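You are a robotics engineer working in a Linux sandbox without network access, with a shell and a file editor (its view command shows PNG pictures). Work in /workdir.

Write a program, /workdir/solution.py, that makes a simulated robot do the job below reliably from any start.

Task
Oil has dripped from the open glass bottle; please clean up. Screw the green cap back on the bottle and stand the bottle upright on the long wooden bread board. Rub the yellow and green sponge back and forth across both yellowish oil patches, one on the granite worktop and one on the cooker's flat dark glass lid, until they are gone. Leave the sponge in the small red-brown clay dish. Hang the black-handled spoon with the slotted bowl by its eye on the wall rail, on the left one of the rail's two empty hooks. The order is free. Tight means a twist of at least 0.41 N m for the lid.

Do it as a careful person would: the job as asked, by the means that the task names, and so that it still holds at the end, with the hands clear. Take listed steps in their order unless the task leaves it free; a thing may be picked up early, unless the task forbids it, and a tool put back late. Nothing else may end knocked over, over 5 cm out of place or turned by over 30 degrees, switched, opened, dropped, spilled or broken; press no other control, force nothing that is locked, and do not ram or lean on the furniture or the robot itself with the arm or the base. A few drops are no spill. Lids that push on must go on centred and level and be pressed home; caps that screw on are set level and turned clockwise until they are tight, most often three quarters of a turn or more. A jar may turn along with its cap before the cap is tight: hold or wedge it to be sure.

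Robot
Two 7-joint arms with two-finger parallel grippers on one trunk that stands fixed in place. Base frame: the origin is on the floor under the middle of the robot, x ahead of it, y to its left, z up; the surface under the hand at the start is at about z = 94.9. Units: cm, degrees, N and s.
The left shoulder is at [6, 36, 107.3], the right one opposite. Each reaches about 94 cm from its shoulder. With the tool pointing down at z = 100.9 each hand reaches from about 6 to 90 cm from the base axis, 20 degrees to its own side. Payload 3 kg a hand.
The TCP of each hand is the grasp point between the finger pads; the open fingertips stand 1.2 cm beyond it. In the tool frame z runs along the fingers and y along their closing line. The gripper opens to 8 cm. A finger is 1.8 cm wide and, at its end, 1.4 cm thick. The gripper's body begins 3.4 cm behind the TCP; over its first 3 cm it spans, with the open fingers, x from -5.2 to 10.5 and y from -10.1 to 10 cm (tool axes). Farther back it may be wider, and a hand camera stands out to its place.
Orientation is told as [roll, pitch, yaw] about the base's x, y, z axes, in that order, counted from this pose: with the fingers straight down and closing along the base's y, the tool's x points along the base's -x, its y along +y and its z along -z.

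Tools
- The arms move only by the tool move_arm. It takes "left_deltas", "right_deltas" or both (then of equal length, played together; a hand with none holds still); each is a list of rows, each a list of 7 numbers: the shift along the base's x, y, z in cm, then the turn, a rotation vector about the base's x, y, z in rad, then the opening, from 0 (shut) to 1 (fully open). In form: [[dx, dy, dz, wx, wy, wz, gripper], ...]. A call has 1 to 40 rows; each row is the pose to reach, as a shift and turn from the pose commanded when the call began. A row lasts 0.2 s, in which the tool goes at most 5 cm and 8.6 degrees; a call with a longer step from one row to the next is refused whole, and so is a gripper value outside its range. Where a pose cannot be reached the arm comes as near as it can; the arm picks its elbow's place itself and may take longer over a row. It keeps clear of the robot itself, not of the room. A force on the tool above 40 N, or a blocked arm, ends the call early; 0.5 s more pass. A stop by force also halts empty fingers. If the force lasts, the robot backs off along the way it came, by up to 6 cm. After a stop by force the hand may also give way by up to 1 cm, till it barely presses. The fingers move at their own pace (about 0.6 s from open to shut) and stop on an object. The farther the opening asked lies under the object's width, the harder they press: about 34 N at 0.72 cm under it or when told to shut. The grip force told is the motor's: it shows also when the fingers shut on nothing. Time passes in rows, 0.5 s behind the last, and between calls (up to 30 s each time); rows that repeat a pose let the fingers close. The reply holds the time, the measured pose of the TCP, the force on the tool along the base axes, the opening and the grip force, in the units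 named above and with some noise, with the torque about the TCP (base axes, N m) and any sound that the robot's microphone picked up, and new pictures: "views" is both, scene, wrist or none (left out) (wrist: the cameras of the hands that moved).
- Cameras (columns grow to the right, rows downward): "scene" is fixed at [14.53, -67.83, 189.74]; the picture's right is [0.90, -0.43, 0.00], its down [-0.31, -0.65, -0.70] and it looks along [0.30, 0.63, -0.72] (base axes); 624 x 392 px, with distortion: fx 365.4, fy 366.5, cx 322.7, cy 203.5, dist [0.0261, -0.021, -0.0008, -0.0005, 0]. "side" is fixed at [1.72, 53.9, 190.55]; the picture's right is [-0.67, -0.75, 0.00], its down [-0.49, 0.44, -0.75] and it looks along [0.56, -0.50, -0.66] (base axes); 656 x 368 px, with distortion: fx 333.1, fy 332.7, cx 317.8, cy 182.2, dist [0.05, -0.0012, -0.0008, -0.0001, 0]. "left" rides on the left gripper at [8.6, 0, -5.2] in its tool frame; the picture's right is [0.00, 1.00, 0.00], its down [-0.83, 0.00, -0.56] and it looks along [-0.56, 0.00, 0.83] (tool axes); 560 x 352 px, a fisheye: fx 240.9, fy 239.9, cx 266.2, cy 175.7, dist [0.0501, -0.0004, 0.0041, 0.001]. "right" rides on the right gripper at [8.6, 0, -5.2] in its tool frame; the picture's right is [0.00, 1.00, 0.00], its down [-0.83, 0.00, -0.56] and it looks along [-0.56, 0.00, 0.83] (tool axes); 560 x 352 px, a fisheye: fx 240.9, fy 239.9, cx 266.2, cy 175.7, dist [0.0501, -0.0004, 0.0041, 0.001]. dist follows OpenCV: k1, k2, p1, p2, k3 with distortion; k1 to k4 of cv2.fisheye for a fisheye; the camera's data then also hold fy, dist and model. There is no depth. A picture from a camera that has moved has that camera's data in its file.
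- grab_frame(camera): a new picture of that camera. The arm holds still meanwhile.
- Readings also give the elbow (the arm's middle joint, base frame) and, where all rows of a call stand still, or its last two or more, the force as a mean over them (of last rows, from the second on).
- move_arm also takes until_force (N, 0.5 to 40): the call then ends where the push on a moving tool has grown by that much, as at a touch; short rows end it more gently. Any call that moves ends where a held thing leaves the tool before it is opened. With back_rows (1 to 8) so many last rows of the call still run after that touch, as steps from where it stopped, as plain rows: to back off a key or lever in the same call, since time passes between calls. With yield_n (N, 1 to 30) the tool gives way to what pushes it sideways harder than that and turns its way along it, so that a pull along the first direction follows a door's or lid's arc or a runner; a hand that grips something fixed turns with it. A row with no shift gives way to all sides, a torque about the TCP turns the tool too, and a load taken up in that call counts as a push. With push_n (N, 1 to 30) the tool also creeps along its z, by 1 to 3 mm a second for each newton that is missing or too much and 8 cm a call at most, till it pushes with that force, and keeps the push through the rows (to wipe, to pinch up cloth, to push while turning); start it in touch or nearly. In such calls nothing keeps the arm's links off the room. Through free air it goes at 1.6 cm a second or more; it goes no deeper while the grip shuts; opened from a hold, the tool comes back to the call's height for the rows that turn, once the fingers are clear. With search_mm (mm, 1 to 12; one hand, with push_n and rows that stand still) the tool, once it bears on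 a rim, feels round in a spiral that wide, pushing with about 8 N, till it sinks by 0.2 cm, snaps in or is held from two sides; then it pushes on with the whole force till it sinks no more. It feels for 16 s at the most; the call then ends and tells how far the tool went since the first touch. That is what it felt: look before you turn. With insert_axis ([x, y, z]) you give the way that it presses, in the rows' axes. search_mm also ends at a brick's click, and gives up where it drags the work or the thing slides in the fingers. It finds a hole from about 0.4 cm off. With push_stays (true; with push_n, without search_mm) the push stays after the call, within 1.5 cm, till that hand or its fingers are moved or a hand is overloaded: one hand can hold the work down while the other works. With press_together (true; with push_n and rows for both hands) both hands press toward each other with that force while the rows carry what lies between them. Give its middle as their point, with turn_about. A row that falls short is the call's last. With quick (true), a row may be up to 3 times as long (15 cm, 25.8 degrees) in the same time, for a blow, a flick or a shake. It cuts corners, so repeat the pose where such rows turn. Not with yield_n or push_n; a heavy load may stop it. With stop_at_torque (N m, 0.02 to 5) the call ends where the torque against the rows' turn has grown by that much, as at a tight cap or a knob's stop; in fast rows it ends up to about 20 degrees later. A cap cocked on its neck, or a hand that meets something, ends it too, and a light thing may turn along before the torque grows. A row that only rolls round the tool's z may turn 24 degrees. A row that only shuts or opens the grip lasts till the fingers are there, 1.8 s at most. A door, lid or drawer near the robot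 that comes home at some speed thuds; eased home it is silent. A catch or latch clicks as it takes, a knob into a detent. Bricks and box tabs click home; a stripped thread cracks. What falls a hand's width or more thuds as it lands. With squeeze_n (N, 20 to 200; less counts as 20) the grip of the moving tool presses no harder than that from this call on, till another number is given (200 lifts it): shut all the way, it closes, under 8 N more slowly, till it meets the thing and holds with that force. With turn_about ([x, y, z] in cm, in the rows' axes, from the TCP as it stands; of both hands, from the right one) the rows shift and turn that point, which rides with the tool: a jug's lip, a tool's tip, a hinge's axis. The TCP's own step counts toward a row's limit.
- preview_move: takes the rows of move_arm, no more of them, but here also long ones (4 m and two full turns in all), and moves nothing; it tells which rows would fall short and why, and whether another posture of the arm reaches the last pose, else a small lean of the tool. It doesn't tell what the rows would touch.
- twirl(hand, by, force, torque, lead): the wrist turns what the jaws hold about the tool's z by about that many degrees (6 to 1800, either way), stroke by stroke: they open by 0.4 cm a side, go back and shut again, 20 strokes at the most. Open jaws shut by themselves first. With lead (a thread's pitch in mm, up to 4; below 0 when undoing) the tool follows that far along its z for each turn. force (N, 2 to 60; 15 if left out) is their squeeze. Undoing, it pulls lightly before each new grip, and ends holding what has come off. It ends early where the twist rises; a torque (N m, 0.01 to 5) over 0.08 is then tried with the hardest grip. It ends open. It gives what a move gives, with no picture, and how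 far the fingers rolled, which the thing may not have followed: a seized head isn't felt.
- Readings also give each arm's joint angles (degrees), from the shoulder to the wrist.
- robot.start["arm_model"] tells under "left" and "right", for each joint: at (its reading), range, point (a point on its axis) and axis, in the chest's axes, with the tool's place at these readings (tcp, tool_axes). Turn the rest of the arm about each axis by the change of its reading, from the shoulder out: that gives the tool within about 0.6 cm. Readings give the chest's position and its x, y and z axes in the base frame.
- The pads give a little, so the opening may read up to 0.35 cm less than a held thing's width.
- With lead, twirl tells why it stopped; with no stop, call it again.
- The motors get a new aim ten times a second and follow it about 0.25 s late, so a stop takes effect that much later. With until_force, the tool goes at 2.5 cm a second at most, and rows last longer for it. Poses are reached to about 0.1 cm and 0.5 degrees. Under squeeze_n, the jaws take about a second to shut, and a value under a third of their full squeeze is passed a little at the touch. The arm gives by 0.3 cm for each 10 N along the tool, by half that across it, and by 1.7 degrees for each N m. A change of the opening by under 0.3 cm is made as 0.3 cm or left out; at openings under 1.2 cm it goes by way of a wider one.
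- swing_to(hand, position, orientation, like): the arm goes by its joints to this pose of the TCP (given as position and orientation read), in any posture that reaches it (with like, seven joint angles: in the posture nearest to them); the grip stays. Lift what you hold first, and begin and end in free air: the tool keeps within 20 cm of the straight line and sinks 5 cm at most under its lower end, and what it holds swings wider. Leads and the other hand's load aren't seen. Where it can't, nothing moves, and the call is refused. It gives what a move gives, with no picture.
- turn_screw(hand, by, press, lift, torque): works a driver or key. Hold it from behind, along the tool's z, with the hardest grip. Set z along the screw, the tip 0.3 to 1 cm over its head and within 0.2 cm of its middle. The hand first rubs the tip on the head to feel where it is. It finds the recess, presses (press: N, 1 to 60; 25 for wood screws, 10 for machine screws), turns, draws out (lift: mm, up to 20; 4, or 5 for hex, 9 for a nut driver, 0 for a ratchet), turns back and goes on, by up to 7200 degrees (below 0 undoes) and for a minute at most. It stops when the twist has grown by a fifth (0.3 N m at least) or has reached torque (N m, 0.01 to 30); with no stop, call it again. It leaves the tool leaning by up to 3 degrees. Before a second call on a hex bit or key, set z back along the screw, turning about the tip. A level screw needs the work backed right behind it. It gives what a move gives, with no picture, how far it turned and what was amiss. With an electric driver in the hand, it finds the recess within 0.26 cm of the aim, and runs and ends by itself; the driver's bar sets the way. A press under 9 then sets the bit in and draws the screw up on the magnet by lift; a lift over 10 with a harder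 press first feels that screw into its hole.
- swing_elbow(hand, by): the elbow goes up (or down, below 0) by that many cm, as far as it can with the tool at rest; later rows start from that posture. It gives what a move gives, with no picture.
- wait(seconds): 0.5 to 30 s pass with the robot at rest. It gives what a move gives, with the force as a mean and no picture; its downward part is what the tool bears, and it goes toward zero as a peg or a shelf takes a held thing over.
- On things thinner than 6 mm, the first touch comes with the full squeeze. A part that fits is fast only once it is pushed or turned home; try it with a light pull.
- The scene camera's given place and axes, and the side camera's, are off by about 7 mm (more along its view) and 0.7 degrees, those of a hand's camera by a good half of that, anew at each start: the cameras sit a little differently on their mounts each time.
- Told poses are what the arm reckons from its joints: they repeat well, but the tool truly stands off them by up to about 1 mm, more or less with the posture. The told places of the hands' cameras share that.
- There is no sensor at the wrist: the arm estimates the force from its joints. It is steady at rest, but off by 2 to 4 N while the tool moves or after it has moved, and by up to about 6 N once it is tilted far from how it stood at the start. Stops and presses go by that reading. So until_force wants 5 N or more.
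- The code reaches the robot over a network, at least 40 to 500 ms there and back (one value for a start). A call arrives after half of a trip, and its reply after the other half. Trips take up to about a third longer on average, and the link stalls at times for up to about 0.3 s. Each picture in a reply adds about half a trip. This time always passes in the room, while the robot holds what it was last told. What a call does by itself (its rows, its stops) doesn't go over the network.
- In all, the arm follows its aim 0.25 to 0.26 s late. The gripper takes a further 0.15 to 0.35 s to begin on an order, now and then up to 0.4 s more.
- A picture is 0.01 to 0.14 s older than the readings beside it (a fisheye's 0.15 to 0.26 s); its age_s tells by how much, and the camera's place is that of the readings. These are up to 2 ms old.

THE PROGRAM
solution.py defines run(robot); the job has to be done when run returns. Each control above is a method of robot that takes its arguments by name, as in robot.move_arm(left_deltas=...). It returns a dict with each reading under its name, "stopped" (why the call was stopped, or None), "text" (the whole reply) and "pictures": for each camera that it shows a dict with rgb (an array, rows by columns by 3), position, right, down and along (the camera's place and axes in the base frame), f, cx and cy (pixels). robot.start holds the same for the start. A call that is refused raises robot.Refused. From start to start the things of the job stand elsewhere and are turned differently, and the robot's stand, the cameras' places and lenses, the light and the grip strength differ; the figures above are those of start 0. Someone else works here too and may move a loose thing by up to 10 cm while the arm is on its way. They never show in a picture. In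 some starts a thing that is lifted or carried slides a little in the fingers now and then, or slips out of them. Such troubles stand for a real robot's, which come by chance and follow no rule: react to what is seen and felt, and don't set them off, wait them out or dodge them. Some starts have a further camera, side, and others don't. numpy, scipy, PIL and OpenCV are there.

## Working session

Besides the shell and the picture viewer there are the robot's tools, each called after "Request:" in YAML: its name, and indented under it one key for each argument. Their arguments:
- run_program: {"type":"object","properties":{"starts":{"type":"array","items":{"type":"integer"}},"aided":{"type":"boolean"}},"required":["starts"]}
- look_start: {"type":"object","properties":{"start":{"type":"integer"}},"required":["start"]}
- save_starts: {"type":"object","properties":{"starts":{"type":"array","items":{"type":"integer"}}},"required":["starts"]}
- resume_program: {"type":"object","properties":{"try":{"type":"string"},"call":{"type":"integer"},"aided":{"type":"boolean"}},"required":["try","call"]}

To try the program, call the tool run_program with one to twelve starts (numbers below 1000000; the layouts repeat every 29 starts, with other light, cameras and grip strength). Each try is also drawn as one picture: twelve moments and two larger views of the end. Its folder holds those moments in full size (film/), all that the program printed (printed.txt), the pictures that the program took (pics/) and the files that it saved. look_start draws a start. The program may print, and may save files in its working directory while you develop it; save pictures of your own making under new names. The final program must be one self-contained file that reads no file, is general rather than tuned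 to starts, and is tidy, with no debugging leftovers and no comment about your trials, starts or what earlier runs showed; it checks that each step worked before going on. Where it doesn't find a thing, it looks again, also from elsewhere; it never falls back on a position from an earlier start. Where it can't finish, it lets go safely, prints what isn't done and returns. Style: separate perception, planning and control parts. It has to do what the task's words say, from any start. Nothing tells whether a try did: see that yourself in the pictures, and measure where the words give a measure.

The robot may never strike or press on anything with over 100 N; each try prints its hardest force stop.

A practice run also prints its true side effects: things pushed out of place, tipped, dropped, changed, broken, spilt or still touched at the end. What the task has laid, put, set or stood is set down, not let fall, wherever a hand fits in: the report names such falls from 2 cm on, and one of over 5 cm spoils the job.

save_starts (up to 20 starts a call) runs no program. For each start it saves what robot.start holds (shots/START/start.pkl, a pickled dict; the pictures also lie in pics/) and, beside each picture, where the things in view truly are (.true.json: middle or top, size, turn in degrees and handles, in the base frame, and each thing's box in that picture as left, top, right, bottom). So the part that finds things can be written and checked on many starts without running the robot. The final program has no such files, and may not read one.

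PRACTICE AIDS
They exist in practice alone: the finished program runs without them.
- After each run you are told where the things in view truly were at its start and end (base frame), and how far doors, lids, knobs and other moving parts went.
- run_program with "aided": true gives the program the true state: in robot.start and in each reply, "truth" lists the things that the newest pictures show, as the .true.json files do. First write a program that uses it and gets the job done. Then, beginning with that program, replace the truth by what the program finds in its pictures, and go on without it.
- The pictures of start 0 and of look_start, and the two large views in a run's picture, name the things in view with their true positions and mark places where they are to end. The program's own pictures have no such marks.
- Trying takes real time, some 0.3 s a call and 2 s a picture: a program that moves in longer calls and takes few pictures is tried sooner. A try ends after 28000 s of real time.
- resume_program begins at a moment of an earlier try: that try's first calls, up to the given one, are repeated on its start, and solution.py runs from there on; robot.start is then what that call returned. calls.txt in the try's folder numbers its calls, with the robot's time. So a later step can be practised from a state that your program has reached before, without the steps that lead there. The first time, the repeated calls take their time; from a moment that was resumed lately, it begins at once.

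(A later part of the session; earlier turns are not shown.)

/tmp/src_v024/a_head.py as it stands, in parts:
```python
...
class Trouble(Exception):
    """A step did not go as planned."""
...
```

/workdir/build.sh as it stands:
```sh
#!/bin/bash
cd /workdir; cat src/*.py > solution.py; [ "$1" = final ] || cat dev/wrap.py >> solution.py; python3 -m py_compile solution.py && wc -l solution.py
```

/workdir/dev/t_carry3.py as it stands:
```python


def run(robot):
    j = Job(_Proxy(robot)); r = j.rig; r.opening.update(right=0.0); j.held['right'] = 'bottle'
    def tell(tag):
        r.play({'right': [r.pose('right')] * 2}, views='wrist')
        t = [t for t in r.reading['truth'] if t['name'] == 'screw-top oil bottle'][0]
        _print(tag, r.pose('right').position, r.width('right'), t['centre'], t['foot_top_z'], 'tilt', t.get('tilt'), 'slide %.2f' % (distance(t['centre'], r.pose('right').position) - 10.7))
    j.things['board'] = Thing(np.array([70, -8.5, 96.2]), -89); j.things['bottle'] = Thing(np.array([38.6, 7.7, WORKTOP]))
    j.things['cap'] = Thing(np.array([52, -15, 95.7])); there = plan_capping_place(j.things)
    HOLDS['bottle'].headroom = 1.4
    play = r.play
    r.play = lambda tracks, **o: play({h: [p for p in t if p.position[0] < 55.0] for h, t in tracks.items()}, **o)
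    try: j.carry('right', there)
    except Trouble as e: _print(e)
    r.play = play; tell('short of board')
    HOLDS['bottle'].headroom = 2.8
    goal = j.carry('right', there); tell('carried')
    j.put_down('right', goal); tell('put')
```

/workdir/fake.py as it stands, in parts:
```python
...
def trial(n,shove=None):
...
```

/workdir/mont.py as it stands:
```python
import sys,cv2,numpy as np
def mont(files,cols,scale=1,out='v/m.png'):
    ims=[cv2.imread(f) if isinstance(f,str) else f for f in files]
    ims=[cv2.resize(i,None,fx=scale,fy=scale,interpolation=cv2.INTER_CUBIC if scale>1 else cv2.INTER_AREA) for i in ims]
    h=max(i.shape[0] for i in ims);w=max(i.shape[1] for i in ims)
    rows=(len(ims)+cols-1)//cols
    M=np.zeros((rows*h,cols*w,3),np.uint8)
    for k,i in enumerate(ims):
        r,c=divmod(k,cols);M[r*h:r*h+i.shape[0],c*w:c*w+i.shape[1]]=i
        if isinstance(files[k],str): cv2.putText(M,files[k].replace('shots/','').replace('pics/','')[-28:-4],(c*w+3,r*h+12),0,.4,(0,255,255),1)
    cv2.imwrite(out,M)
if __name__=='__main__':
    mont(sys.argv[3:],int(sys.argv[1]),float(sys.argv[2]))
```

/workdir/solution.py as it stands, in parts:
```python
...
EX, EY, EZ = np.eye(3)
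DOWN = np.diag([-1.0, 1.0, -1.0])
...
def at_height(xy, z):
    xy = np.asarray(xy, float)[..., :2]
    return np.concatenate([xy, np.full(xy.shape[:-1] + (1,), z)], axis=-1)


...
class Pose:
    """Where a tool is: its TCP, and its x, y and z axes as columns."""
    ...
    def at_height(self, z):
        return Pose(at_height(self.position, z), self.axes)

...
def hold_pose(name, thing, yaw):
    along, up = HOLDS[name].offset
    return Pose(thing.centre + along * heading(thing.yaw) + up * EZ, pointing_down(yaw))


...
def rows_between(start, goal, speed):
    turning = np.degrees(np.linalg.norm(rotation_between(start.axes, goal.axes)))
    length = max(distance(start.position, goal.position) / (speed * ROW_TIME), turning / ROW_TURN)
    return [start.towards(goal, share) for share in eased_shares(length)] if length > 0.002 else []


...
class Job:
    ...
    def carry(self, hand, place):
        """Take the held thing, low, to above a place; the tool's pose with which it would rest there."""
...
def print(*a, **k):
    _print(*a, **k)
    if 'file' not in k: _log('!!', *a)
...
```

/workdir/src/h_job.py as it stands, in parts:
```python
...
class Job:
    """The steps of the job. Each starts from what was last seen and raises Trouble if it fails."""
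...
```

Request:
resume_program:
  try: "024_start54698"
  call: 22
  aided: true

```text
start 54698: the program ran to its end; ended at 72 s after 10 calls; force stops 0; side effects: none; picture: runs/028_start54698/film.png
truly, at the start (base frame, cm): screw-top oil bottle middle [38.6, 7.7, 107.3], turned -74.0 degrees; long bread board middle [70.0, -8.5, 95.7], turned -89.0 degrees; sponge middle [42.9, -26.2, 96.5]; small clay dish middle [56.8, 32.7, 96.8], turned -18.0 degrees; slotted spoon middle [66.6, 18.2, 95.7], turned -90.0 degrees; tool rail hook 6 top [84.8, -13.0, 137.1], turned -90.0 degrees
truly, at the end (base frame, cm): screw-top oil bottle middle [67.4, -24.0, 108.9], turned -119.0 degrees; long bread board middle [70.0, -8.5, 95.7], turned -89.0 degrees; sponge middle [42.9, -26.2, 96.5]; small clay dish middle [56.8, 32.7, 96.8], turned -18.0 degrees; slotted spoon middle [66.6, 18.2, 95.7], turned -90.0 degrees; tool rail hook 6 top [84.8, -13.0, 137.1], turned -90.0 degrees; serving spoon middle [85.0, -24.5, 119.6], turned -90.0 degrees; tea strainer middle [85.0, -5.5, 127.1], turned -90.0 degrees; potato masher middle [85.1, 2.5, 122.6], turned -90.0 degrees; lid middle [52.0, -15.0, 95.7], turned -90.0 degrees; coffee cup middle [69.2, 53.6, 119.6], turned 71.0 degrees; bottle opener middle [85.1, 8.7, 126.5], turned -90.0 degrees; microwave time dial middle [62.1, 71.2, 111.9], turned to -0.0 degrees (shut 0.0, open 330.0); coffee cup middle [69.2, 56.9, 105.1], turned 7.0 degrees; coffee cup middle [71.5, 59.8, 117.2], turned -58.0 degrees; microwave stop button middle [60.2, 72.6, 105.4], slid to -0.0 (shut 0.0, open 0.3)
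truly, parts that move: microwave time dial turns from 0 (shut) to 330 (open) degrees: -0 at the start, -0 to -0 on the way, -0 at the end; microwave stop button slides from 0 (shut) to 3 (open) mm: -0 at the start, -0 to -0 on the way, -0 at the end; microwave start button slides from 0 (shut) to 3 (open) mm: -0 at the start, -0 to -0 on the way, -0 at the end
the right arm didn't get where it was sent: it fell short
short of board [ 54.79 -10.18 120.93] 2.71 [54.7, -10.2, 110.2] [97.8, 122.6] tilt 0 slide 0.03
carried [ 67.26 -24.12 122.42] 2.71 [67.2, -24.0, 111.7] [99.2, 124.1] tilt 1 slide 0.02
put [ 67.2  -24.13 126.55] 8.0 [67.4, -24.0, 108.9] [96.5, 121.3] tilt 0 slide 6.95
```

```bash
cd /workdir; grep carry/move runs/025_start54698/log.txt runs/026_start54698/log.txt runs/028_start54698/log.txt | cut -c1-230; python3 - <<'E'
s=open('dev/t_carry3.py').read()
s=s.replace("[p for p in t if p.position[0] < 55.0]","[p.at_height(118 + (p.position[2] - 118) * 4.4 / 3.0) for p in t]")
s=s.replace("tell('short of board')","tell('same rows, higher')").replace("goal = j.carry('right', there); tell('carried')","goal = hold_pose('bottle', there, 0)")
open('dev/t_carry4.py','w').write(s)
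from dv import *
for h in (3.0,4.3,4.4): print(h,len(rows_between(Pose(np.zeros(3),DOWN),Pose(h*EZ,DOWN),14)))
E
./build.sh; cat dev/t_carry4.py >> solution.py
```

```text
runs/025_start54698/log.txt:1 t57.0 carry/move R [67.33, -24.19, 121.04] [0.1, -0.1, 0.3] F [-0.8, 0.6, -3.2] M [-0.14, -0.03, 0.09] w 2.66 41.4 q [ 8 12  3 82  0 86 11]  
runs/026_start54698/log.txt:1 t57.5 carry/move R [67.36, -24.19, 122.35] [0.3, 0.1, 0.0] F [-2.2, -0.6, -5.7] M [0.07, -0.28, 0.05] w 2.7 41.4 q [ 8 13  3 79  0 88 11]  
runs/028_start54698/log.txt:1 t55.4 carry/move R [54.75, -10.15, 120.9] [0.0, 0.2, 19.7] F [-0.3, 0.2, -5.1] M [0.0, -0.13, 0.1] w 2.71 41.4 q [ 17  -2  11 100   0  82   8]  
runs/028_start54698/log.txt:3 t59.5 carry/move R [67.29, -24.16, 122.41] [0.3, 0.0, 0.0] F [-0.6, -0.2, -7.0] M [0.01, -0.03, 0.03] w 2.71 40.8 q [ 8 12  3 80  0 88 11]  
3.0 3
4.3 4
4.4 4
1733 solution.py
```

Request:
resume_program:
  try: "024_start54698"
  call: 22
  aided: true

```text
start 54698: the program ran to its end; ended at 70 s after 8 calls; force stops 0; side effects: none; picture: runs/029_start54698/film.png
truly, at the start (base frame, cm): screw-top oil bottle middle [38.6, 7.7, 107.3], turned -74.0 degrees; long bread board middle [70.0, -8.5, 95.7], turned -89.0 degrees; sponge middle [42.9, -26.2, 96.5]; small clay dish middle [56.8, 32.7, 96.8], turned -18.0 degrees; slotted spoon middle [66.6, 18.2, 95.7], turned -90.0 degrees; tool rail hook 6 top [84.8, -13.0, 137.1], turned -90.0 degrees
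truly, at the end (base frame, cm): screw-top oil bottle middle [67.3, -24.1, 108.9], turned -114.0 degrees; long bread board middle [70.0, -8.5, 95.7], turned -89.0 degrees; sponge middle [42.9, -26.2, 96.5]; small clay dish middle [56.8, 32.7, 96.8], turned -18.0 degrees; slotted spoon middle [66.6, 18.2, 95.7], turned -90.0 degrees; tool rail hook 6 top [84.8, -13.0, 137.1], turned -90.0 degrees; serving spoon middle [85.0, -24.5, 119.6], turned -90.0 degrees; tea strainer middle [85.0, -5.5, 127.1], turned -90.0 degrees; potato masher middle [85.1, 2.5, 122.6], turned -90.0 degrees; lid middle [52.0, -15.0, 95.7], turned -90.0 degrees; coffee cup middle [69.2, 53.6, 119.6], turned 71.0 degrees; bottle opener middle [85.1, 8.7, 126.5], turned -90.0 degrees; microwave time dial middle [62.1, 71.2, 111.9], turned to -0.0 degrees (shut 0.0, open 330.0); coffee cup middle [69.2, 56.9, 105.1], turned 7.0 degrees; coffee cup middle [71.5, 59.8, 117.2], turned -58.0 degrees; microwave stop button middle [60.2, 72.6, 105.4], slid to -0.0 (shut 0.0, open 0.3)
truly, parts that move: microwave time dial turns from 0 (shut) to 330 (open) degrees: -0 at the start, -0 to -0 on the way, -0 at the end; microwave stop button slides from 0 (shut) to 3 (open) mm: -0 at the start, -0 to -0 on the way, -0 at the end; microwave start button slides from 0 (shut) to 3 (open) mm: -0 at the start, -0 to -0 on the way, -0 at the end
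same rows, higher [ 67.34 -24.19 122.32] 2.68 [67.3, -24.1, 111.2] [98.8, 123.7] tilt 1 slide 0.42
put [ 67.18 -24.14 126.56] 8.0 [67.3, -24.1, 108.9] [96.5, 121.3] tilt 0 slide 6.96
```

```bash
cd /workdir; cat > t43.py <<'E'
import sys
L=[int(a) for a in sys.argv[1:]];sys.argv=['f','x']
import fake,dv
from fake import *
ch=dv.carry_height
def c2(things,name,goal):
    h=ch(things,name,goal)
    if name=='bottle': print('lift %.1f'%h,end=' ')
    return h
dv.carry_height=c2
oc=dv.cap_in_hand
for n in L: trial(n)
# a cap that has to be fetched twice
ot=dv.Job.set_cap_on
def once(self,*a):
    if not getattr(self,'_o',0): self._o=1; raise Trouble('emulated')
    ot(self,*a)
dv.Job.set_cap_on=once
for n in L[:4]: trial(n)
E
(python3 t43.py $(seq 0 14) > /tmp/a.txt 2>&1 &); python3 t43.py $(seq 15 28) > /tmp/b.txt 2>&1; sleep 8; cat /tmp/a.txt /tmp/b.txt | cut -c1-200
```

```text
lift 4.4 0  [] t356 calls 132 margin 15 bottle [ 0. 10.] 3.4 left bottle/bottle_held | 6.0 right bottle/set_cap_on [] 2s
lift 4.4 1  [] t388 calls 144 margin 15 bottle [-0. 12.] 3.4 left bottle/bottle_held | 6.0 right bottle/set_cap_on [] 2s
lift 4.4 2  [] t354 calls 132 margin 20 bottle [-0. 12.] 3.4 left bottle/bottle_held | 6.0 right bottle/set_cap_on [] 2s
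lift 4.4 3  [] t388 calls 144 margin 11 bottle [-0. 10.] 3.4 left bottle/bottle_held | 3.0 right _spoon [] 2s
lift 4.4 4  [] t357 calls 132 margin 14 bottle [-0. 12.] 3.4 left bottle/bottle_held | 6.0 right bottle/set_cap_on [] 2s
lift 4.4 5  [] t357 calls 132 margin 24 bottle [-0. 12.] 3.7 left bottle/bottle_held | 6.0 right bottle/set_cap_on [] 2s
lift 4.4 6  [] t355 calls 132 margin 13 bottle [-0. 12.] 3.7 left bottle/bottle_held | 5.9 right _spoon [] 2s
lift 4.4 7  [] t354 calls 132 margin 10 bottle [-0. 12.] 3.4 left bottle/bottle_held | 6.0 right bottle/set_cap_on [] 2s
lift 4.4 8  [] t354 calls 132 margin 11 bottle [-0. 10.] 3.4 left bottle/bottle_held | 3.0 right _spoon [] 2s
lift 6.0 9  [] t355 calls 133 margin 16 bottle [-0. 12.] 3.4 left bottle/bottle_held | 6.0 right bottle/set_cap_on [] 2s
lift 4.4 10  [] t387 calls 144 margin 6 bottle [-0. 12.] 3.4 left bottle/bottle_held | 4.6 left _patches/fetch/take/hover_over/go [] 2s
lift 4.4 11  [] t355 calls 132 margin 23 bottle [-0. 12.] 3.4 left bottle/bottle_held | 6.0 right bottle/set_cap_on [] 2s
lift 4.4 12  [] t357 calls 132 margin 14 bottle [-0. 12.] 3.4 left bottle/bottle_held | 6.0 right bottle/set_cap_on [] 2s
lift 4.4 13  [] t355 calls 132 margin 7 bottle [-0. 12.] 3.7 left bottle/bottle_held | 2.9 left _round [] 2s
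lift 4.4 14  [] t354 calls 132 margin 20 bottle [ 1. 14.] 3.2 right bottle/go | 6.0 right bottle/set_cap_on [] 2s
lift 4.4 Trouble: emulated.
0  [] t448 calls 169 margin 15 bottle [ 0. 10.] 3.4 left bottle/bottle_held | 6.0 right bottle/set_cap_on [] 3s
lift 4.4 Trouble: emulated.
1  [] t477 calls 181 margin 14 bottle [-0. 12.] 3.4 left bottle/bottle_held | 6.0 right bottle/set_cap_on [] 3s
lift 4.4 Trouble: emulated.
2  [] t445 calls 169 margin 20 bottle [-0. 12.] 3.4 left bottle/bottle_held | 6.0 right bottle/set_cap_on [] 3s
lift 4.4 Trouble: emulated.
3  [] t478 calls 181 margin 11 bottle [-0. 10.] 3.4 left bottle/bottle_held | 3.0 right _spoon [] 3s
lift 4.4 15  [] t355 calls 132 margin 13 bottle [-0. 10.] 3.4 left bottle/bottle_held | 3.0 right _spoon [] 2s
lift 4.4 16  [] t389 calls 144 margin 18 bottle [ 1. 14.] 3.5 right bottle/go | 6.0 right bottle/set_cap_on [] 2s
lift 4.4 17  [] t344 calls 131 margin 4 bottle [ -4. -18.] 3.4 left bottle/bottle_held | 6.0 right bottle/set_cap_on [] 2s
lift 4.4 18  [] t386 calls 144 margin 15 bottle [-0. 10.] 3.4 left bottle/bottle_held | 3.0 right _spoon [] 2s
lift 4.4 19  [] t347 calls 131 margin 22 bottle [ -4. -18.] 3.4 left bottle/bottle_held | 3.7 left _round [] 2s
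lift 4.4 20  [] t389 calls 144 margin 16 bottle [-0. 12.] 3.4 left bottle/bottle_held | 5.5 left _patches/fetch/take/hover_over/go [] 2s
lift 4.4 21  [] t388 calls 144 margin 13 bottle [-0. 10.] 3.4 left bottle/bottle_held | 3.0 right _spoon [] 2s
lift 4.4 22  [] t353 calls 132 margin 22 bottle [ 0. 12.] 2.6 right bottle/go | 6.0 right bottle/set_cap_on [] 2s
lift 4.4 23  [] t344 calls 131 margin 21 bottle [ -4. -18.] 3.7 left bottle/bottle_held | 6.0 right bottle/set_cap_on [] 2s
lift 4.4 24  [] t388 calls 144 margin 15 bottle [-0. 10.] 3.4 left bottle/bottle_held | 6.0 right bottle/set_cap_on [] 2s
lift 6.0 25  [] t347 calls 132 margin 22 bottle [  0. -17.] 3.4 left bottle/bottle_held | 5.3 left _round [] 2s
lift 6.0 26  [] t358 calls 133 margin 14 bottle [-0. 12.] 3.4 left bottle/bottle_held | 6.0 right bottle/set_cap_on [] 2s
lift 4.4 27  [] t356 calls 132 margin 18 bottle [-0. 12.] 3.4 left bottle/bottle_held | 1.7 left _round [] 2s
lift 4.4 28  [] t352 calls 132 margin 9 bottle [-0. 10.] 3.4 left bottle/bottle_held | 3.0 right _spoon [] 2s
lift 4.4 Trouble: emulated.
15  [] t444 calls 169 margin 12 bottle [-0. 10.] 3.4 left bottle/bottle_held | 3.0 right _spoon [] 3s
lift 4.4 Trouble: emulated.
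16  [] t479 calls 181 margin 18 bottle [ 1. 14.] 3.4 left bottle/bottle_held | 6.0 right bottle/set_cap_on [] 3s
lift 4.4 Trouble: emulated.
17  [] t435 calls 168 margin 4 bottle [ -4. -18.] 3.4 left bottle/bottle_held | 6.0 right bottle/set_cap_on [] 2s
lift 4.4 Trouble: emulated.
18  [] t475 calls 181 margin 14 bottle [-0. 10.] 3.4 left bottle/bottle_held | 3.0 right _spoon [] 3s
```

```bash
cd /workdir; ./build.sh final; diff /tmp/v024.py solution.py; awk 'length>120{print FNR": "length}' solution.py; cp solution.py /tmp/v030.py; python3 - <<'E'
import random,os,re
used={int(m[1]) for d in os.listdir('runs') if (m:=re.search(r'start(\d+)',d))}|{int(d) for d in os.listdir('shots') if d.isdigit()}
r=random.SystemRandom();out=[];lay=set()
while len(out)<12:
    n=r.randrange(30000,1000000)
    if n not in used and n%29 not in lay: out.append(n);lay.add(n%29)
print(out,[n%29 for n in out])
E
```

```text
1682 solution.py
800c800
<     headroom: float = 1.4  # between the carried thing and what it passes over
---
>     headroom: float = 1.4  # under the carried thing, which may slide down in the fingers
804c804
<     "bottle": Hold((0.0, BOTTLE_HEIGHT - 1.7), FULL_OPENING, (2.2, 3.6), 200, 7.0),
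---
>     "bottle": Hold((0.0, BOTTLE_HEIGHT - 1.7), FULL_OPENING, (2.2, 3.6), 200, 7.0, 2.8),
1373c1373
<         self.rig.move(hand, goal.raised(1.4), speed=10.0)
---
>         self.rig.move(hand, goal.raised(HOLDS[name].headroom), speed=10.0)
1508a1509,1510
>             else:
>                 self.hover_over("right", "bottle")
[754449, 829434, 216045, 786334, 683447, 920260, 538985, 649376, 364540, 937514, 674114, 988958] [14, 5, 24, 28, 4, 3, 20, 8, 10, 2, 9, 0]
```

Request:
run_program:
  starts: [754449,829434,216045,786334,683447,920260,538985,649376,364540,937514,674114,988958]

```text
start 754449: the program ran to its end; ended at 379 s after 135 calls; force stops 0; side effects: none; picture: runs/030_start754449/film.png
truly, at the start (base frame, cm): screw-top oil bottle middle [49.1, 9.7, 107.3], turned -99.0 degrees; long bread board middle [68.0, -6.1, 95.7], turned -93.0 degrees; sponge middle [40.3, -17.4, 96.5]; small clay dish middle [48.7, 37.9, 96.8], turned -34.0 degrees; slotted spoon middle [66.6, 23.0, 95.7], turned -90.0 degrees; tool rail hook 6 top [84.8, -8.0, 137.1], turned -90.0 degrees
truly, at the end (base frame, cm): screw-top oil bottle middle [68.3, 5.7, 108.9], turned -111.0 degrees; long bread board middle [68.0, -6.1, 95.7], turned -93.0 degrees; sponge middle [48.7, 37.7, 97.3]; small clay dish middle [48.7, 37.9, 96.8], turned -34.0 degrees; slotted spoon middle [84.9, -7.9, 120.6], turned 88.0 degrees; tool rail hook 6 top [84.8, -8.0, 137.1], turned -90.0 degrees; coffee cup middle [69.2, 58.6, 119.6], turned 71.0 degrees; serving spoon middle [85.0, -19.5, 119.6], turned -90.0 degrees; lid middle [68.3, 5.7, 120.9], turned -6.0 degrees; coffee cup middle [69.2, 61.9, 105.1], turned 7.0 degrees
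truly, parts that move: top green drawer slides from 0 (shut) to 390 (open) mm: 0 at the start, 0 to 0 on the way, 0 at the end; oven dial turns from 0 (shut) to 240 (open) degrees: 0 at the start, 0 to 0 on the way, 0 at the end; cooker glass lid turns from 0 (shut) to 90 (open) degrees: -0 at the start, -0 to -0 on the way, -0 at the end; front left burner knob turns from 0 (shut) to 180 (open) degrees: 0 at the start, 0 to 0 on the way, 0 at the end; back left burner knob turns from 0 (shut) to 180 (open) degrees: 0 at the start, 0 to 0 on the way, 0 at the end; middle burner knob turns from 0 (shut) to 180 (open) degrees: 0 at the start, 0 to 0 on the way, 0 at the end; microwave start button slides from 0 (shut) to 3 (open) mm: -0 at the start, -0 to -0 on the way, -0 at the end; microwave stop button slides from 0 (shut) to 3 (open) mm: -0 at the start, -0 to -0 on the way, -0 at the end
The job is done.

start 829434: the program ran to its end; ended at 364 s after 136 calls; force stops 0; side effects: none; picture: runs/030_start829434/film.png
truly, at the start (base frame, cm): screw-top oil bottle middle [51.7, 7.6, 107.3], turned -109.0 degrees; long bread board middle [75.0, -8.5, 95.7], turned -89.0 degrees; sponge middle [47.3, -22.9, 96.5]; small clay dish middle [48.3, 41.8, 96.8], turned 156.0 degrees; slotted spoon middle [71.6, 18.2, 95.7], turned -90.0 degrees; tool rail hook 6 top [89.8, -13.0, 137.1], turned -90.0 degrees
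truly, at the end (base frame, cm): screw-top oil bottle middle [74.8, 3.1, 108.9], turned -118.0 degrees; long bread board middle [75.0, -8.5, 95.7], turned -89.0 degrees; sponge middle [48.3, 41.9, 97.3]; small clay dish middle [48.3, 41.8, 96.8], turned 156.0 degrees; slotted spoon middle [90.3, -13.0, 120.7], turned 100.0 degrees; tool rail hook 6 top [89.8, -13.0, 137.1], turned -90.0 degrees; serving spoon middle [90.1, -24.5, 119.6], turned -90.0 degrees; coffee cup middle [74.2, 53.6, 119.6], turned 71.0 degrees; lid middle [74.8, 3.1, 120.9], turned 12.0 degrees
truly, parts that move: top green drawer slides from 0 (shut) to 390 (open) mm: 0 at the start, 0 to 0 on the way, 0 at the end; oven dial turns from 0 (shut) to 240 (open) degrees: 0 at the start, 0 to 0 on the way, 0 at the end; cooker glass lid turns from 0 (shut) to 90 (open) degrees: -0 at the start, -0 to -0 on the way, -0 at the end; microwave stop button slides from 0 (shut) to 3 (open) mm: -0 at the start, -0 to -0 on the way, -0 at the end; microwave start button slides from 0 (shut) to 3 (open) mm: -0 at the start, -0 to -0 on the way, -0 at the end
The job is done.

start 216045: the program ran to its end; ended at 402 s after 149 calls; force stops 0; side effects: none; picture: runs/030_start216045/film.png
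truly, at the start (base frame, cm): screw-top oil bottle middle [37.8, 9.2, 107.3], turned -127.0 degrees; long bread board middle [65.8, -10.6, 95.7], turned -89.0 degrees; sponge middle [31.3, -26.2, 96.5]; small clay dish middle [58.0, 34.9, 96.8], turned 106.0 degrees; slotted spoon middle [66.6, 18.0, 95.7], turned -90.0 degrees; tool rail hook 6 top [84.8, -13.0, 137.1], turned -90.0 degrees
truly, at the end (base frame, cm): screw-top oil bottle middle [65.9, -0.6, 108.9], turned -158.0 degrees; long bread board middle [65.8, -10.6, 95.7], turned -89.0 degrees; sponge middle [58.0, 35.3, 97.3]; small clay dish middle [58.0, 35.1, 96.8], turned 107.0 degrees; slotted spoon middle [85.0, -13.3, 120.6], turned 89.0 degrees; tool rail hook 6 top [84.8, -13.0, 137.1], turned -90.0 degrees; coffee cup middle [69.2, 53.6, 119.6], turned 71.0 degrees; lid middle [65.9, -0.6, 120.9], turned 5.0 degrees; microwave time dial middle [62.1, 71.2, 111.9], turned to -0.0 degrees (shut 0.0, open 330.0); serving spoon middle [85.0, -24.5, 119.6], turned -90.0 degrees; coffee cup middle [69.2, 56.9, 105.1], turned 7.0 degrees; coffee cup middle [71.5, 59.8, 117.2], turned -58.0 degrees; coffee cup middle [73.2, 52.5, 104.9], turned 137.0 degrees; microwave start button middle [64.2, 70.2, 105.4], slid to -0.0 (shut 0.0, open 0.3)
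truly, parts that move: microwave time dial turns from 0 (shut) to 330 (open) degrees: -0 at the start, -0 to -0 on the way, -0 at the end; microwave stop button slides from 0 (shut) to 3 (open) mm: -0 at the start, -0 to -0 on the way, -0 at the end; microwave start button slides from 0 (shut) to 3 (open) mm: -0 at the start, -0 to -0 on the way, -0 at the end; top green drawer slides from 0 (shut) to 390 (open) mm: 0 at the start, 0 to 0 on the way, 0 at the end; cooker glass lid turns from 0 (shut) to 90 (open) degrees: -0 at the start, -0 to -0 on the way, -0 at the end; oven dial turns from 0 (shut) to 240 (open) degrees: 0 at the start, 0 to 0 on the way, 0 at the end; front left burner knob turns from 0 (shut) to 180 (open) degrees: 0 at the start, 0 to 0 on the way, 0 at the end; back left burner knob turns from 0 (shut) to 180 (open) degrees: 0 at the start, 0 to 0 on the way, 0 at the end
The job is done.

start 786334: the program ran to its end; ended at 553 s after 222 calls; force stops 0; side effects: none; picture: runs/030_start786334/film.png
truly, at the start (base frame, cm): screw-top oil bottle middle [47.3, 5.3, 107.3], turned -117.0 degrees; long bread board middle [65.0, -3.5, 95.7], turned -89.0 degrees; sponge middle [35.0, -21.1, 96.5]; small clay dish middle [39.6, 41.6, 96.8], turned -89.0 degrees; slotted spoon middle [61.6, 23.2, 95.7], turned -90.0 degrees; tool rail hook 6 top [79.8, -8.0, 137.1], turned -90.0 degrees
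truly, at the end (base frame, cm): screw-top oil bottle middle [66.6, 8.0, 108.9], turned -146.0 degrees; long bread board middle [65.0, -3.5, 95.7], turned -89.0 degrees; sponge middle [39.6, 41.7, 97.3]; small clay dish middle [39.6, 41.6, 96.8], turned -89.0 degrees; slotted spoon middle [80.0, -8.0, 120.7], turned 101.0 degrees; tool rail hook 6 top [79.8, -8.0, 137.1], turned -90.0 degrees; coffee cup middle [64.2, 58.6, 119.6], turned 71.0 degrees; coffee cup middle [64.2, 61.9, 105.1], turned 7.0 degrees; coffee cup middle [66.5, 64.8, 117.2], turned -58.0 degrees; coffee cup middle [70.9, 58.4, 117.5], turned -164.0 degrees; coffee cup middle [68.2, 57.5, 104.9], turned 137.0 degrees; serving spoon middle [80.0, -19.5, 119.6], turned -90.0 degrees; microwave time dial middle [57.1, 76.2, 111.9], turned to -0.0 degrees (shut 0.0, open 330.0); mug tree middle [68.0, 61.0, 113.5], turned -65.0 degrees; microwave stop button middle [55.2, 77.6, 105.4], slid to -0.0 (shut 0.0, open 0.3); microwave start button middle [59.2, 75.2, 105.4], slid to -0.0 (shut 0.0, open 0.3)
truly, parts that move: cooker glass lid turns from 0 (shut) to 90 (open) degrees: -0 at the start, -0 to -0 on the way, -0 at the end; microwave time dial turns from 0 (shut) to 330 (open) degrees: -0 at the start, -0 to -0 on the way, -0 at the end; microwave stop button slides from 0 (shut) to 3 (open) mm: -0 at the start, -0 to -0 on the way, -0 at the end; microwave start button slides from 0 (shut) to 3 (open) mm: -0 at the start, -0 to -0 on the way, -0 at the end; top green drawer slides from 0 (shut) to 390 (open) mm: 0 at the start, 0 to 0 on the way, 0 at the end
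Trouble: the right arm didn't get where it was sent: stopped in row 6 (right hand): the held thing left the tool; the commanded pose is now the measured one.
Trouble: the right arm didn't get where it was sent: stopped in row 5 (right hand): the held thing left the tool; the commanded pose is now the measured one.
Trouble: the bottle has come to stand beside its place.
The job is done.

start 683447: the program ran to its end; ended at 356 s after 136 calls; force stops 0; side effects: none; picture: runs/030_start683447/film.png
truly, at the start (base frame, cm): screw-top oil bottle middle [38.6, 7.7, 107.3], turned -74.0 degrees; long bread board middle [70.0, -8.5, 95.7], turned -89.0 degrees; sponge middle [42.9, -26.2, 96.5]; small clay dish middle [56.8, 32.7, 96.8], turned -18.0 degrees; slotted spoon middle [66.6, 18.2, 95.7], turned -90.0 degrees; tool rail hook 6 top [84.8, -13.0, 137.1], turned -90.0 degrees
truly, at the end (base frame, cm): screw-top oil bottle middle [69.9, 3.2, 108.9], turned -104.0 degrees; long bread board middle [70.0, -8.5, 95.7], turned -89.0 degrees; sponge middle [56.8, 32.8, 97.3]; small clay dish middle [56.8, 32.7, 96.8], turned -18.0 degrees; slotted spoon middle [85.1, -13.1, 120.7], turned 99.0 degrees; tool rail hook 6 top [84.8, -13.0, 137.1], turned -90.0 degrees; coffee cup middle [69.2, 53.6, 119.6], turned 71.0 degrees; serving spoon middle [85.0, -24.5, 119.6], turned -90.0 degrees; microwave time dial middle [62.1, 71.2, 111.9], turned to -0.0 degrees (shut 0.0, open 330.0); coffee cup middle [69.2, 56.9, 105.1], turned 7.0 degrees; coffee cup middle [71.5, 59.8, 117.2], turned -58.0 degrees; coffee cup middle [75.9, 53.4, 117.5], turned -164.0 degrees; coffee cup middle [73.2, 52.5, 104.9], turned 137.0 degrees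; lid middle [69.9, 3.2, 120.9], turned 8.0 degrees
truly, parts that move: microwave time dial turns from 0 (shut) to 330 (open) degrees: -0 at the start, -0 to -0 on the way, -0 at the end; microwave stop button slides from 0 (shut) to 3 (open) mm: -0 at the start, -0 to -0 on the way, -0 at the end; microwave start button slides from 0 (shut) to 3 (open) mm: -0 at the start, -0 to -0 on the way, -0 at the end; oven dial turns from 0 (shut) to 240 (open) degrees: 0 at the start, 0 to 0 on the way, 0 at the end; cooker glass lid turns from 0 (shut) to 90 (open) degrees: -0 at the start, -0 to -0 on the way, -0 at the end; front left burner knob turns from 0 (shut) to 180 (open) degrees: 0 at the start, 0 to 0 on the way, 0 at the end
The job is done.

start 920260: the program ran to its end; ended at 417 s after 148 calls; force stops 0; side effects: none; picture: runs/030_start920260/film.png
truly, at the start (base frame, cm): screw-top oil bottle middle [35.6, 7.1, 107.3], turned -29.0 degrees; long bread board middle [65.0, -3.5, 95.7], turned -89.0 degrees; sponge middle [29.0, -21.7, 96.5]; small clay dish middle [37.6, 48.5, 96.8], turned 28.0 degrees; slotted spoon middle [61.6, 23.2, 95.7], turned -90.0 degrees; tool rail hook 6 top [79.8, -8.0, 137.1], turned -90.0 degrees
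truly, at the end (base frame, cm): screw-top oil bottle middle [64.8, 6.2, 108.9], turned -58.0 degrees; long bread board middle [65.0, -3.5, 95.7], turned -89.0 degrees; sponge middle [37.6, 48.5, 97.3]; small clay dish middle [37.6, 48.5, 96.8], turned 28.0 degrees; slotted spoon middle [80.0, -8.0, 120.7], turned 100.0 degrees; tool rail hook 6 top [79.8, -8.0, 137.1], turned -90.0 degrees; coffee cup middle [64.2, 58.6, 119.6], turned 71.0 degrees; coffee cup middle [64.2, 61.9, 105.1], turned 7.0 degrees; coffee cup middle [70.9, 58.4, 117.5], turned -164.0 degrees; coffee cup middle [68.2, 57.5, 104.9], turned 137.0 degrees; serving spoon middle [80.0, -19.5, 119.6], turned -90.0 degrees; mug tree middle [68.0, 61.0, 113.5], turned -65.0 degrees; lid middle [64.8, 6.2, 120.9], turned -8.0 degrees; microwave stop button middle [55.2, 77.6, 105.4], slid to -0.0 (shut 0.0, open 0.3); microwave start button middle [59.2, 75.2, 105.4], slid to -0.0 (shut 0.0, open 0.3)
truly, parts that move: microwave time dial turns from 0 (shut) to 330 (open) degrees: -0 at the start, -0 to -0 on the way, -0 at the end; microwave stop button slides from 0 (shut) to 3 (open) mm: -0 at the start, -0 to -0 on the way, -0 at the end; microwave start button slides from 0 (shut) to 3 (open) mm: -0 at the start, -0 to -0 on the way, -0 at the end; oven dial turns from 0 (shut) to 240 (open) degrees: 0 at the start, 0 to 0 on the way, 0 at the end; cooker glass lid turns from 0 (shut) to 90 (open) degrees: -0 at the start, -0 to -0 on the way, -0 at the end; microwave door turns from 0 (shut) to 92 (open) degrees: 0 at the start, 0 to 0 on the way, 0 at the end
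The job is done.

start 538985: the program ran to its end; ended at 490 s after 169 calls; force stops 0; side effects: none; picture: runs/030_start538985/film.png
truly, at the start (base frame, cm): screw-top oil bottle middle [34.4, 6.0, 107.3], turned -138.0 degrees; long bread board middle [70.0, -8.5, 95.7], turned -89.0 degrees; sponge middle [33.6, -25.1, 96.5]; small clay dish middle [49.4, 42.5, 96.8], turned 142.0 degrees; slotted spoon middle [66.6, 18.2, 95.7], turned -90.0 degrees; tool rail hook 6 top [84.8, -13.0, 137.1], turned -90.0 degrees
truly, at the end (base frame, cm): screw-top oil bottle middle [70.0, 3.0, 108.9], turned -166.0 degrees; long bread board middle [70.0, -8.5, 95.7], turned -89.0 degrees; sponge middle [49.4, 42.5, 97.3]; small clay dish middle [49.4, 42.5, 96.8], turned 142.0 degrees; slotted spoon middle [85.1, -13.1, 120.7], turned 99.0 degrees; tool rail hook 6 top [84.8, -13.0, 137.1], turned -90.0 degrees; microwave time dial middle [62.1, 71.3, 111.9], turned to -0.0 degrees (shut 0.0, open 330.0); serving spoon middle [85.1, -24.5, 119.6], turned -90.0 degrees; coffee cup middle [69.1, 56.9, 105.1], turned 7.0 degrees; microwave stop button middle [60.2, 72.6, 105.4], slid to -0.0 (shut 0.0, open 0.3); coffee cup middle [73.2, 52.5, 104.9], turned 137.0 degrees; microwave start button middle [64.2, 70.2, 105.4], slid to -0.0 (shut 0.0, open 0.3); lid middle [70.0, 3.0, 120.9], turned 11.0 degrees
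truly, parts that move: microwave time dial turns from 0 (shut) to 330 (open) degrees: -0 at the start, -0 to -0 on the way, -0 at the end; microwave stop button slides from 0 (shut) to 3 (open) mm: -0 at the start, -0 to -0 on the way, -0 at the end; microwave start button slides from 0 (shut) to 3 (open) mm: -0 at the start, -0 to -0 on the way, -0 at the end; cooker glass lid turns from 0 (shut) to 90 (open) degrees: -0 at the start, -0 to -0 on the way, -0 at the end; top green drawer slides from 0 (shut) to 390 (open) mm: 0 at the start, 0 to 0 on the way, 0 at the end; oven dial turns from 0 (shut) to 240 (open) degrees: 0 at the start, 0 to 0 on the way, 0 at the end; front left burner knob turns from 0 (shut) to 180 (open) degrees: 0 at the start, 0 to 0 on the way, 0 at the end; back left burner knob turns from 0 (shut) to 180 (open) degrees: 0 at the start, 0 to 0 on the way, 0 at the end
Trouble: the right arm didn't get where it was sent: stopped in row 6 (right hand): the held thing left the tool; the commanded pose is now the measured one.
The job is done.

start 649376: the program ran to its end; ended at 443 s after 159 calls; force stops 0; side effects: none; picture: runs/030_start649376/film.png
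truly, at the start (base frame, cm): screw-top oil bottle middle [34.8, 11.0, 107.3], turned -16.0 degrees; long bread board middle [65.0, -3.5, 95.7], turned -89.0 degrees; sponge middle [35.9, -19.6, 96.5]; small clay dish middle [45.1, 40.5, 96.8], turned -106.0 degrees; slotted spoon middle [61.6, 23.2, 95.7], turned -90.0 degrees; tool rail hook 6 top [79.8, -8.0, 137.1], turned -90.0 degrees
truly, at the end (base frame, cm): screw-top oil bottle middle [64.9, 8.0, 108.9], turned -44.0 degrees; long bread board middle [65.0, -3.5, 95.7], turned -89.0 degrees; sponge middle [45.1, 40.5, 97.3]; small clay dish middle [45.1, 40.5, 96.8], turned -106.0 degrees; slotted spoon middle [80.1, -7.9, 120.7], turned 78.0 degrees; tool rail hook 6 top [79.8, -8.0, 137.1], turned -90.0 degrees; coffee cup middle [64.2, 58.6, 119.6], turned 71.0 degrees; coffee cup middle [64.2, 61.9, 105.1], turned 7.0 degrees; coffee cup middle [66.5, 64.8, 117.2], turned -58.0 degrees; coffee cup middle [70.9, 58.4, 117.5], turned -164.0 degrees; coffee cup middle [68.2, 57.5, 104.9], turned 137.0 degrees; serving spoon middle [80.0, -19.5, 119.6], turned -90.0 degrees; microwave time dial middle [57.1, 76.2, 111.9], turned to -0.0 degrees (shut 0.0, open 330.0); mug tree middle [68.0, 61.0, 113.5], turned -65.0 degrees; lid middle [64.9, 8.0, 120.9], turned -9.0 degrees
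truly, parts that move: microwave time dial turns from 0 (shut) to 330 (open) degrees: -0 at the start, -0 to -0 on the way, -0 at the end; microwave stop button slides from 0 (shut) to 3 (open) mm: -0 at the start, -0 to -0 on the way, -0 at the end; microwave start button slides from 0 (shut) to 3 (open) mm: -0 at the start, -0 to -0 on the way, -0 at the end; top green drawer slides from 0 (shut) to 390 (open) mm: 0 at the start, 0 to 0 on the way, 0 at the end; oven dial turns from 0 (shut) to 240 (open) degrees: 0 at the start, 0 to 0 on the way, 0 at the end; cooker glass lid turns from 0 (shut) to 90 (open) degrees: -0 at the start, -0 to -0 on the way, -0 at the end
Trouble: the right arm didn't get where it was sent: stopped in row 5 (right hand): the held thing left the tool; the commanded pose is now the measured one.
The job is done.

start 364540: the program ran to its end; ended at 433 s after 148 calls; force stops 0; side effects: none; picture: runs/030_start364540/film.png
truly, at the start (base frame, cm): screw-top oil bottle middle [37.5, 3.1, 107.3], turned -17.0 degrees; long bread board middle [65.0, -8.5, 95.7], turned -89.0 degrees; sponge middle [33.0, -27.1, 96.5]; small clay dish middle [36.5, 32.8, 96.8], turned 46.0 degrees; slotted spoon middle [61.6, 18.2, 95.7], turned -90.0 degrees; tool rail hook 6 top [79.8, -13.0, 137.1], turned -90.0 degrees
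truly, at the end (base frame, cm): screw-top oil bottle middle [65.1, 3.0, 108.9], turned -47.0 degrees; long bread board middle [65.0, -8.5, 95.7], turned -89.0 degrees; sponge middle [36.5, 32.8, 97.4]; small clay dish middle [36.5, 32.8, 96.8], turned 45.0 degrees; slotted spoon middle [79.9, -13.0, 120.7], turned 100.0 degrees; tool rail hook 6 top [79.8, -13.0, 137.1], turned -90.0 degrees; coffee cup middle [64.2, 53.6, 119.6], turned 71.0 degrees; coffee cup middle [64.1, 56.9, 105.1], turned 7.0 degrees; coffee cup middle [70.9, 53.4, 117.5], turned -164.0 degrees; coffee cup middle [68.2, 52.5, 104.9], turned 137.0 degrees; microwave stop button middle [55.2, 72.6, 105.4], slid to -0.0 (shut 0.0, open 0.3); microwave start button middle [59.2, 70.2, 105.4], slid to -0.0 (shut 0.0, open 0.3); mug tree middle [68.0, 56.0, 113.5], turned -65.0 degrees; serving spoon middle [80.1, -24.5, 119.6], turned -90.0 degrees; lid middle [65.1, 3.0, 120.9], turned 3.0 degrees
truly, parts that move: microwave stop button slides from 0 (shut) to 3 (open) mm: -0 at the start, -0 to -0 on the way, -0 at the end; microwave start button slides from 0 (shut) to 3 (open) mm: -0 at the start, -0 to -0 on the way, -0 at the end; oven dial turns from 0 (shut) to 240 (open) degrees: 0 at the start, 0 to 0 on the way, 0 at the end; cooker glass lid turns from 0 (shut) to 90 (open) degrees: -0 at the start, -0 to -0 on the way, -0 at the end; microwave time dial turns from 0 (shut) to 330 (open) degrees: -0 at the start, -0 to -0 on the way, -0 at the end; front left burner knob turns from 0 (shut) to 180 (open) degrees: 0 at the start, 0 to 0 on the way, 0 at the end; back left burner knob turns from 0 (shut) to 180 (open) degrees: 0 at the start, 0 to 0 on the way, 0 at the end
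The job is done.

start 937514: the program ran to its end; ended at 624 s after 230 calls; force stops 0; side effects: oil bottle tipped; picture: runs/030_start937514/film.png
truly, at the start (base frame, cm): screw-top oil bottle middle [46.3, 9.6, 107.3], turned -1.0 degrees; long bread board middle [70.0, -3.5, 95.7], turned -89.0 degrees; sponge middle [44.3, -19.3, 96.5]; small clay dish middle [44.3, 44.9, 96.8], turned 81.0 degrees; slotted spoon middle [66.6, 23.2, 95.7], turned -90.0 degrees; tool rail hook 6 top [84.8, -8.0, 137.1], turned -90.0 degrees
truly, at the end (base frame, cm): screw-top oil bottle middle [86.5, 15.1, 98.2], turned 175.0 degrees; long bread board middle [70.0, -3.5, 95.7], turned -89.0 degrees; sponge middle [44.3, 44.8, 97.3]; small clay dish middle [44.3, 44.9, 96.8], turned 81.0 degrees; slotted spoon middle [73.7, -9.9, 97.3], turned 112.0 degrees; tool rail hook 6 top [84.8, -8.0, 137.1], turned -90.0 degrees; cooker glass lid middle [49.1, -72.5, 94.0], turned to -0.0 degrees (shut 0.0, open 90.0); coffee cup middle [69.2, 58.6, 119.6], turned 71.0 degrees; coffee cup middle [69.2, 61.9, 105.1], turned 7.0 degrees; coffee cup middle [71.5, 64.8, 117.2], turned -58.0 degrees
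truly, parts that move: top green drawer slides from 0 (shut) to 390 (open) mm: 0 at the start, 0 to 0 on the way, 0 at the end; oven dial turns from 0 (shut) to 240 (open) degrees: 0 at the start, 0 to 0 on the way, 0 at the end; cooker glass lid turns from 0 (shut) to 90 (open) degrees: -0 at the start, -0 to -0 on the way, -0 at the end; front left burner knob turns from 0 (shut) to 180 (open) degrees: 0 at the start, 0 to 0 on the way, 0 at the end; back left burner knob turns from 0 (shut) to 180 (open) degrees: 0 at the start, 0 to 0 on the way, 0 at the end; middle burner knob turns from 0 (shut) to 180 (open) degrees: 0 at the start, 0 to 0 on the way, 0 at the end; microwave stop button slides from 0 (shut) to 3 (open) mm: -0 at the start, -0 to -0 on the way, -0 at the end; microwave start button slides from 0 (shut) to 3 (open) mm: -0 at the start, -0 to -0 on the way, -0 at the end
Trouble: the right arm didn't get where it was sent: stopped in row 7 (right hand): the held thing left the tool; the commanded pose is now the measured one.
Trouble: the spoon isn't where it was.
Trouble: the spoon isn't where it was.
Trouble: the spoon isn't where it was.
Trouble: the spoon isn't where it was.
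Trouble: the spoon isn't where it was.
Trouble: the spoon isn't where it was.
Not done: the spoon isn't on its hook (the spoon isn't where it was).

start 674114: the program ran to its end; ended at 375 s after 136 calls; force stops 0; side effects: none; picture: runs/030_start674114/film.png
truly, at the start (base frame, cm): screw-top oil bottle middle [44.0, -22.3, 107.3], turned -80.0 degrees; long bread board middle [70.0, -8.5, 95.7], turned -89.0 degrees; sponge middle [53.0, -27.4, 96.5]; small clay dish middle [43.7, 32.9, 96.8], turned 139.0 degrees; slotted spoon middle [66.6, 18.2, 95.7], turned -90.0 degrees; tool rail hook 6 top [84.8, -13.0, 137.1], turned -90.0 degrees
truly, at the end (base frame, cm): screw-top oil bottle middle [69.6, 3.4, 108.9], turned -75.0 degrees; long bread board middle [70.0, -8.5, 95.7], turned -89.0 degrees; sponge middle [43.7, 32.9, 97.3]; small clay dish middle [43.7, 32.9, 96.8], turned 139.0 degrees; slotted spoon middle [84.9, -12.9, 120.7], turned 100.0 degrees; tool rail hook 6 top [84.8, -13.0, 137.1], turned -90.0 degrees; coffee cup middle [69.2, 53.6, 119.6], turned 71.0 degrees; serving spoon middle [85.1, -24.5, 119.6], turned -90.0 degrees; microwave time dial middle [62.1, 71.3, 111.9], turned to -0.0 degrees (shut 0.0, open 330.0); coffee cup middle [69.1, 56.9, 105.1], turned 7.0 degrees; coffee cup middle [71.4, 59.8, 117.2], turned -58.0 degrees; microwave stop button middle [60.2, 72.6, 105.4], slid to -0.0 (shut 0.0, open 0.3); coffee cup middle [75.9, 53.4, 117.5], turned -164.0 degrees; coffee cup middle [73.2, 52.5, 104.9], turned 137.0 degrees; microwave start button middle [64.2, 70.2, 105.4], slid to -0.0 (shut 0.0, open 0.3); lid middle [69.6, 3.4, 120.9], turned 10.0 degrees
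truly, parts that move: microwave time dial turns from 0 (shut) to 330 (open) degrees: -0 at the start, -0 to -0 on the way, -0 at the end; microwave stop button slides from 0 (shut) to 3 (open) mm: -0 at the start, -0 to -0 on the way, -0 at the end; microwave start button slides from 0 (shut) to 3 (open) mm: -0 at the start, -0 to -0 on the way, -0 at the end; top green drawer slides from 0 (shut) to 390 (open) mm: 0 at the start, 0 to 0 on the way, 0 at the end; cooker glass lid turns from 0 (shut) to 90 (open) degrees: -0 at the start, -0 to -0 on the way, -0 at the end; oven dial turns from 0 (shut) to 240 (open) degrees: 0 at the start, 0 to 0 on the way, 0 at the end; front left burner knob turns from 0 (shut) to 180 (open) degrees: 0 at the start, 0 to 0 on the way, 0 at the end
The job is done.

start 988958: the program ran to its end; ended at 363 s after 137 calls; force stops 0; side effects: none; picture: runs/030_start988958/film.png
truly, at the start (base frame, cm): screw-top oil bottle middle [35.8, 10.4, 107.3], turned -26.0 degrees; long bread board middle [65.9, -10.0, 95.7], turned -90.0 degrees; sponge middle [41.3, -22.3, 96.5]; small clay dish middle [56.4, 34.3, 96.8], turned -94.0 degrees; slotted spoon middle [66.6, 18.0, 95.7], turned -90.0 degrees; tool rail hook 6 top [84.8, -13.0, 137.1], turned -90.0 degrees
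truly, at the end (base frame, cm): screw-top oil bottle middle [65.1, -0.6, 108.9], turned -60.0 degrees; long bread board middle [65.9, -10.0, 95.7], turned -90.0 degrees; sponge middle [56.4, 34.3, 97.3]; small clay dish middle [56.4, 34.3, 96.8], turned -94.0 degrees; slotted spoon middle [85.1, -13.0, 120.6], turned 90.0 degrees; tool rail hook 6 top [84.8, -13.0, 137.1], turned -90.0 degrees; coffee cup middle [69.2, 53.6, 119.6], turned 71.0 degrees; lid middle [65.1, -0.6, 120.9], turned 10.0 degrees; serving spoon middle [85.0, -24.5, 119.6], turned -90.0 degrees; coffee cup middle [69.2, 56.9, 105.1], turned 7.0 degrees; coffee cup middle [71.5, 59.8, 117.2], turned -58.0 degrees; coffee cup middle [75.9, 53.4, 117.5], turned -164.0 degrees; coffee cup middle [73.2, 52.5, 104.9], turned 137.0 degrees; microwave start button middle [64.2, 70.2, 105.4], slid to -0.0 (shut 0.0, open 0.3)
truly, parts that move: microwave time dial turns from 0 (shut) to 330 (open) degrees: -0 at the start, -0 to -0 on the way, -0 at the end; microwave stop button slides from 0 (shut) to 3 (open) mm: -0 at the start, -0 to -0 on the way, -0 at the end; microwave start button slides from 0 (shut) to 3 (open) mm: -0 at the start, -0 to -0 on the way, -0 at the end; top green drawer slides from 0 (shut) to 390 (open) mm: 0 at the start, 0 to 0 on the way, 0 at the end; oven dial turns from 0 (shut) to 240 (open) degrees: 0 at the start, 0 to 0 on the way, 0 at the end; cooker glass lid turns from 0 (shut) to 90 (open) degrees: -0 at the start, -0 to -0 on the way, -0 at the end; front left burner knob turns from 0 (shut) to 180 (open) degrees: 0 at the start, 0 to 0 on the way, 0 at the end
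The job is done.
```

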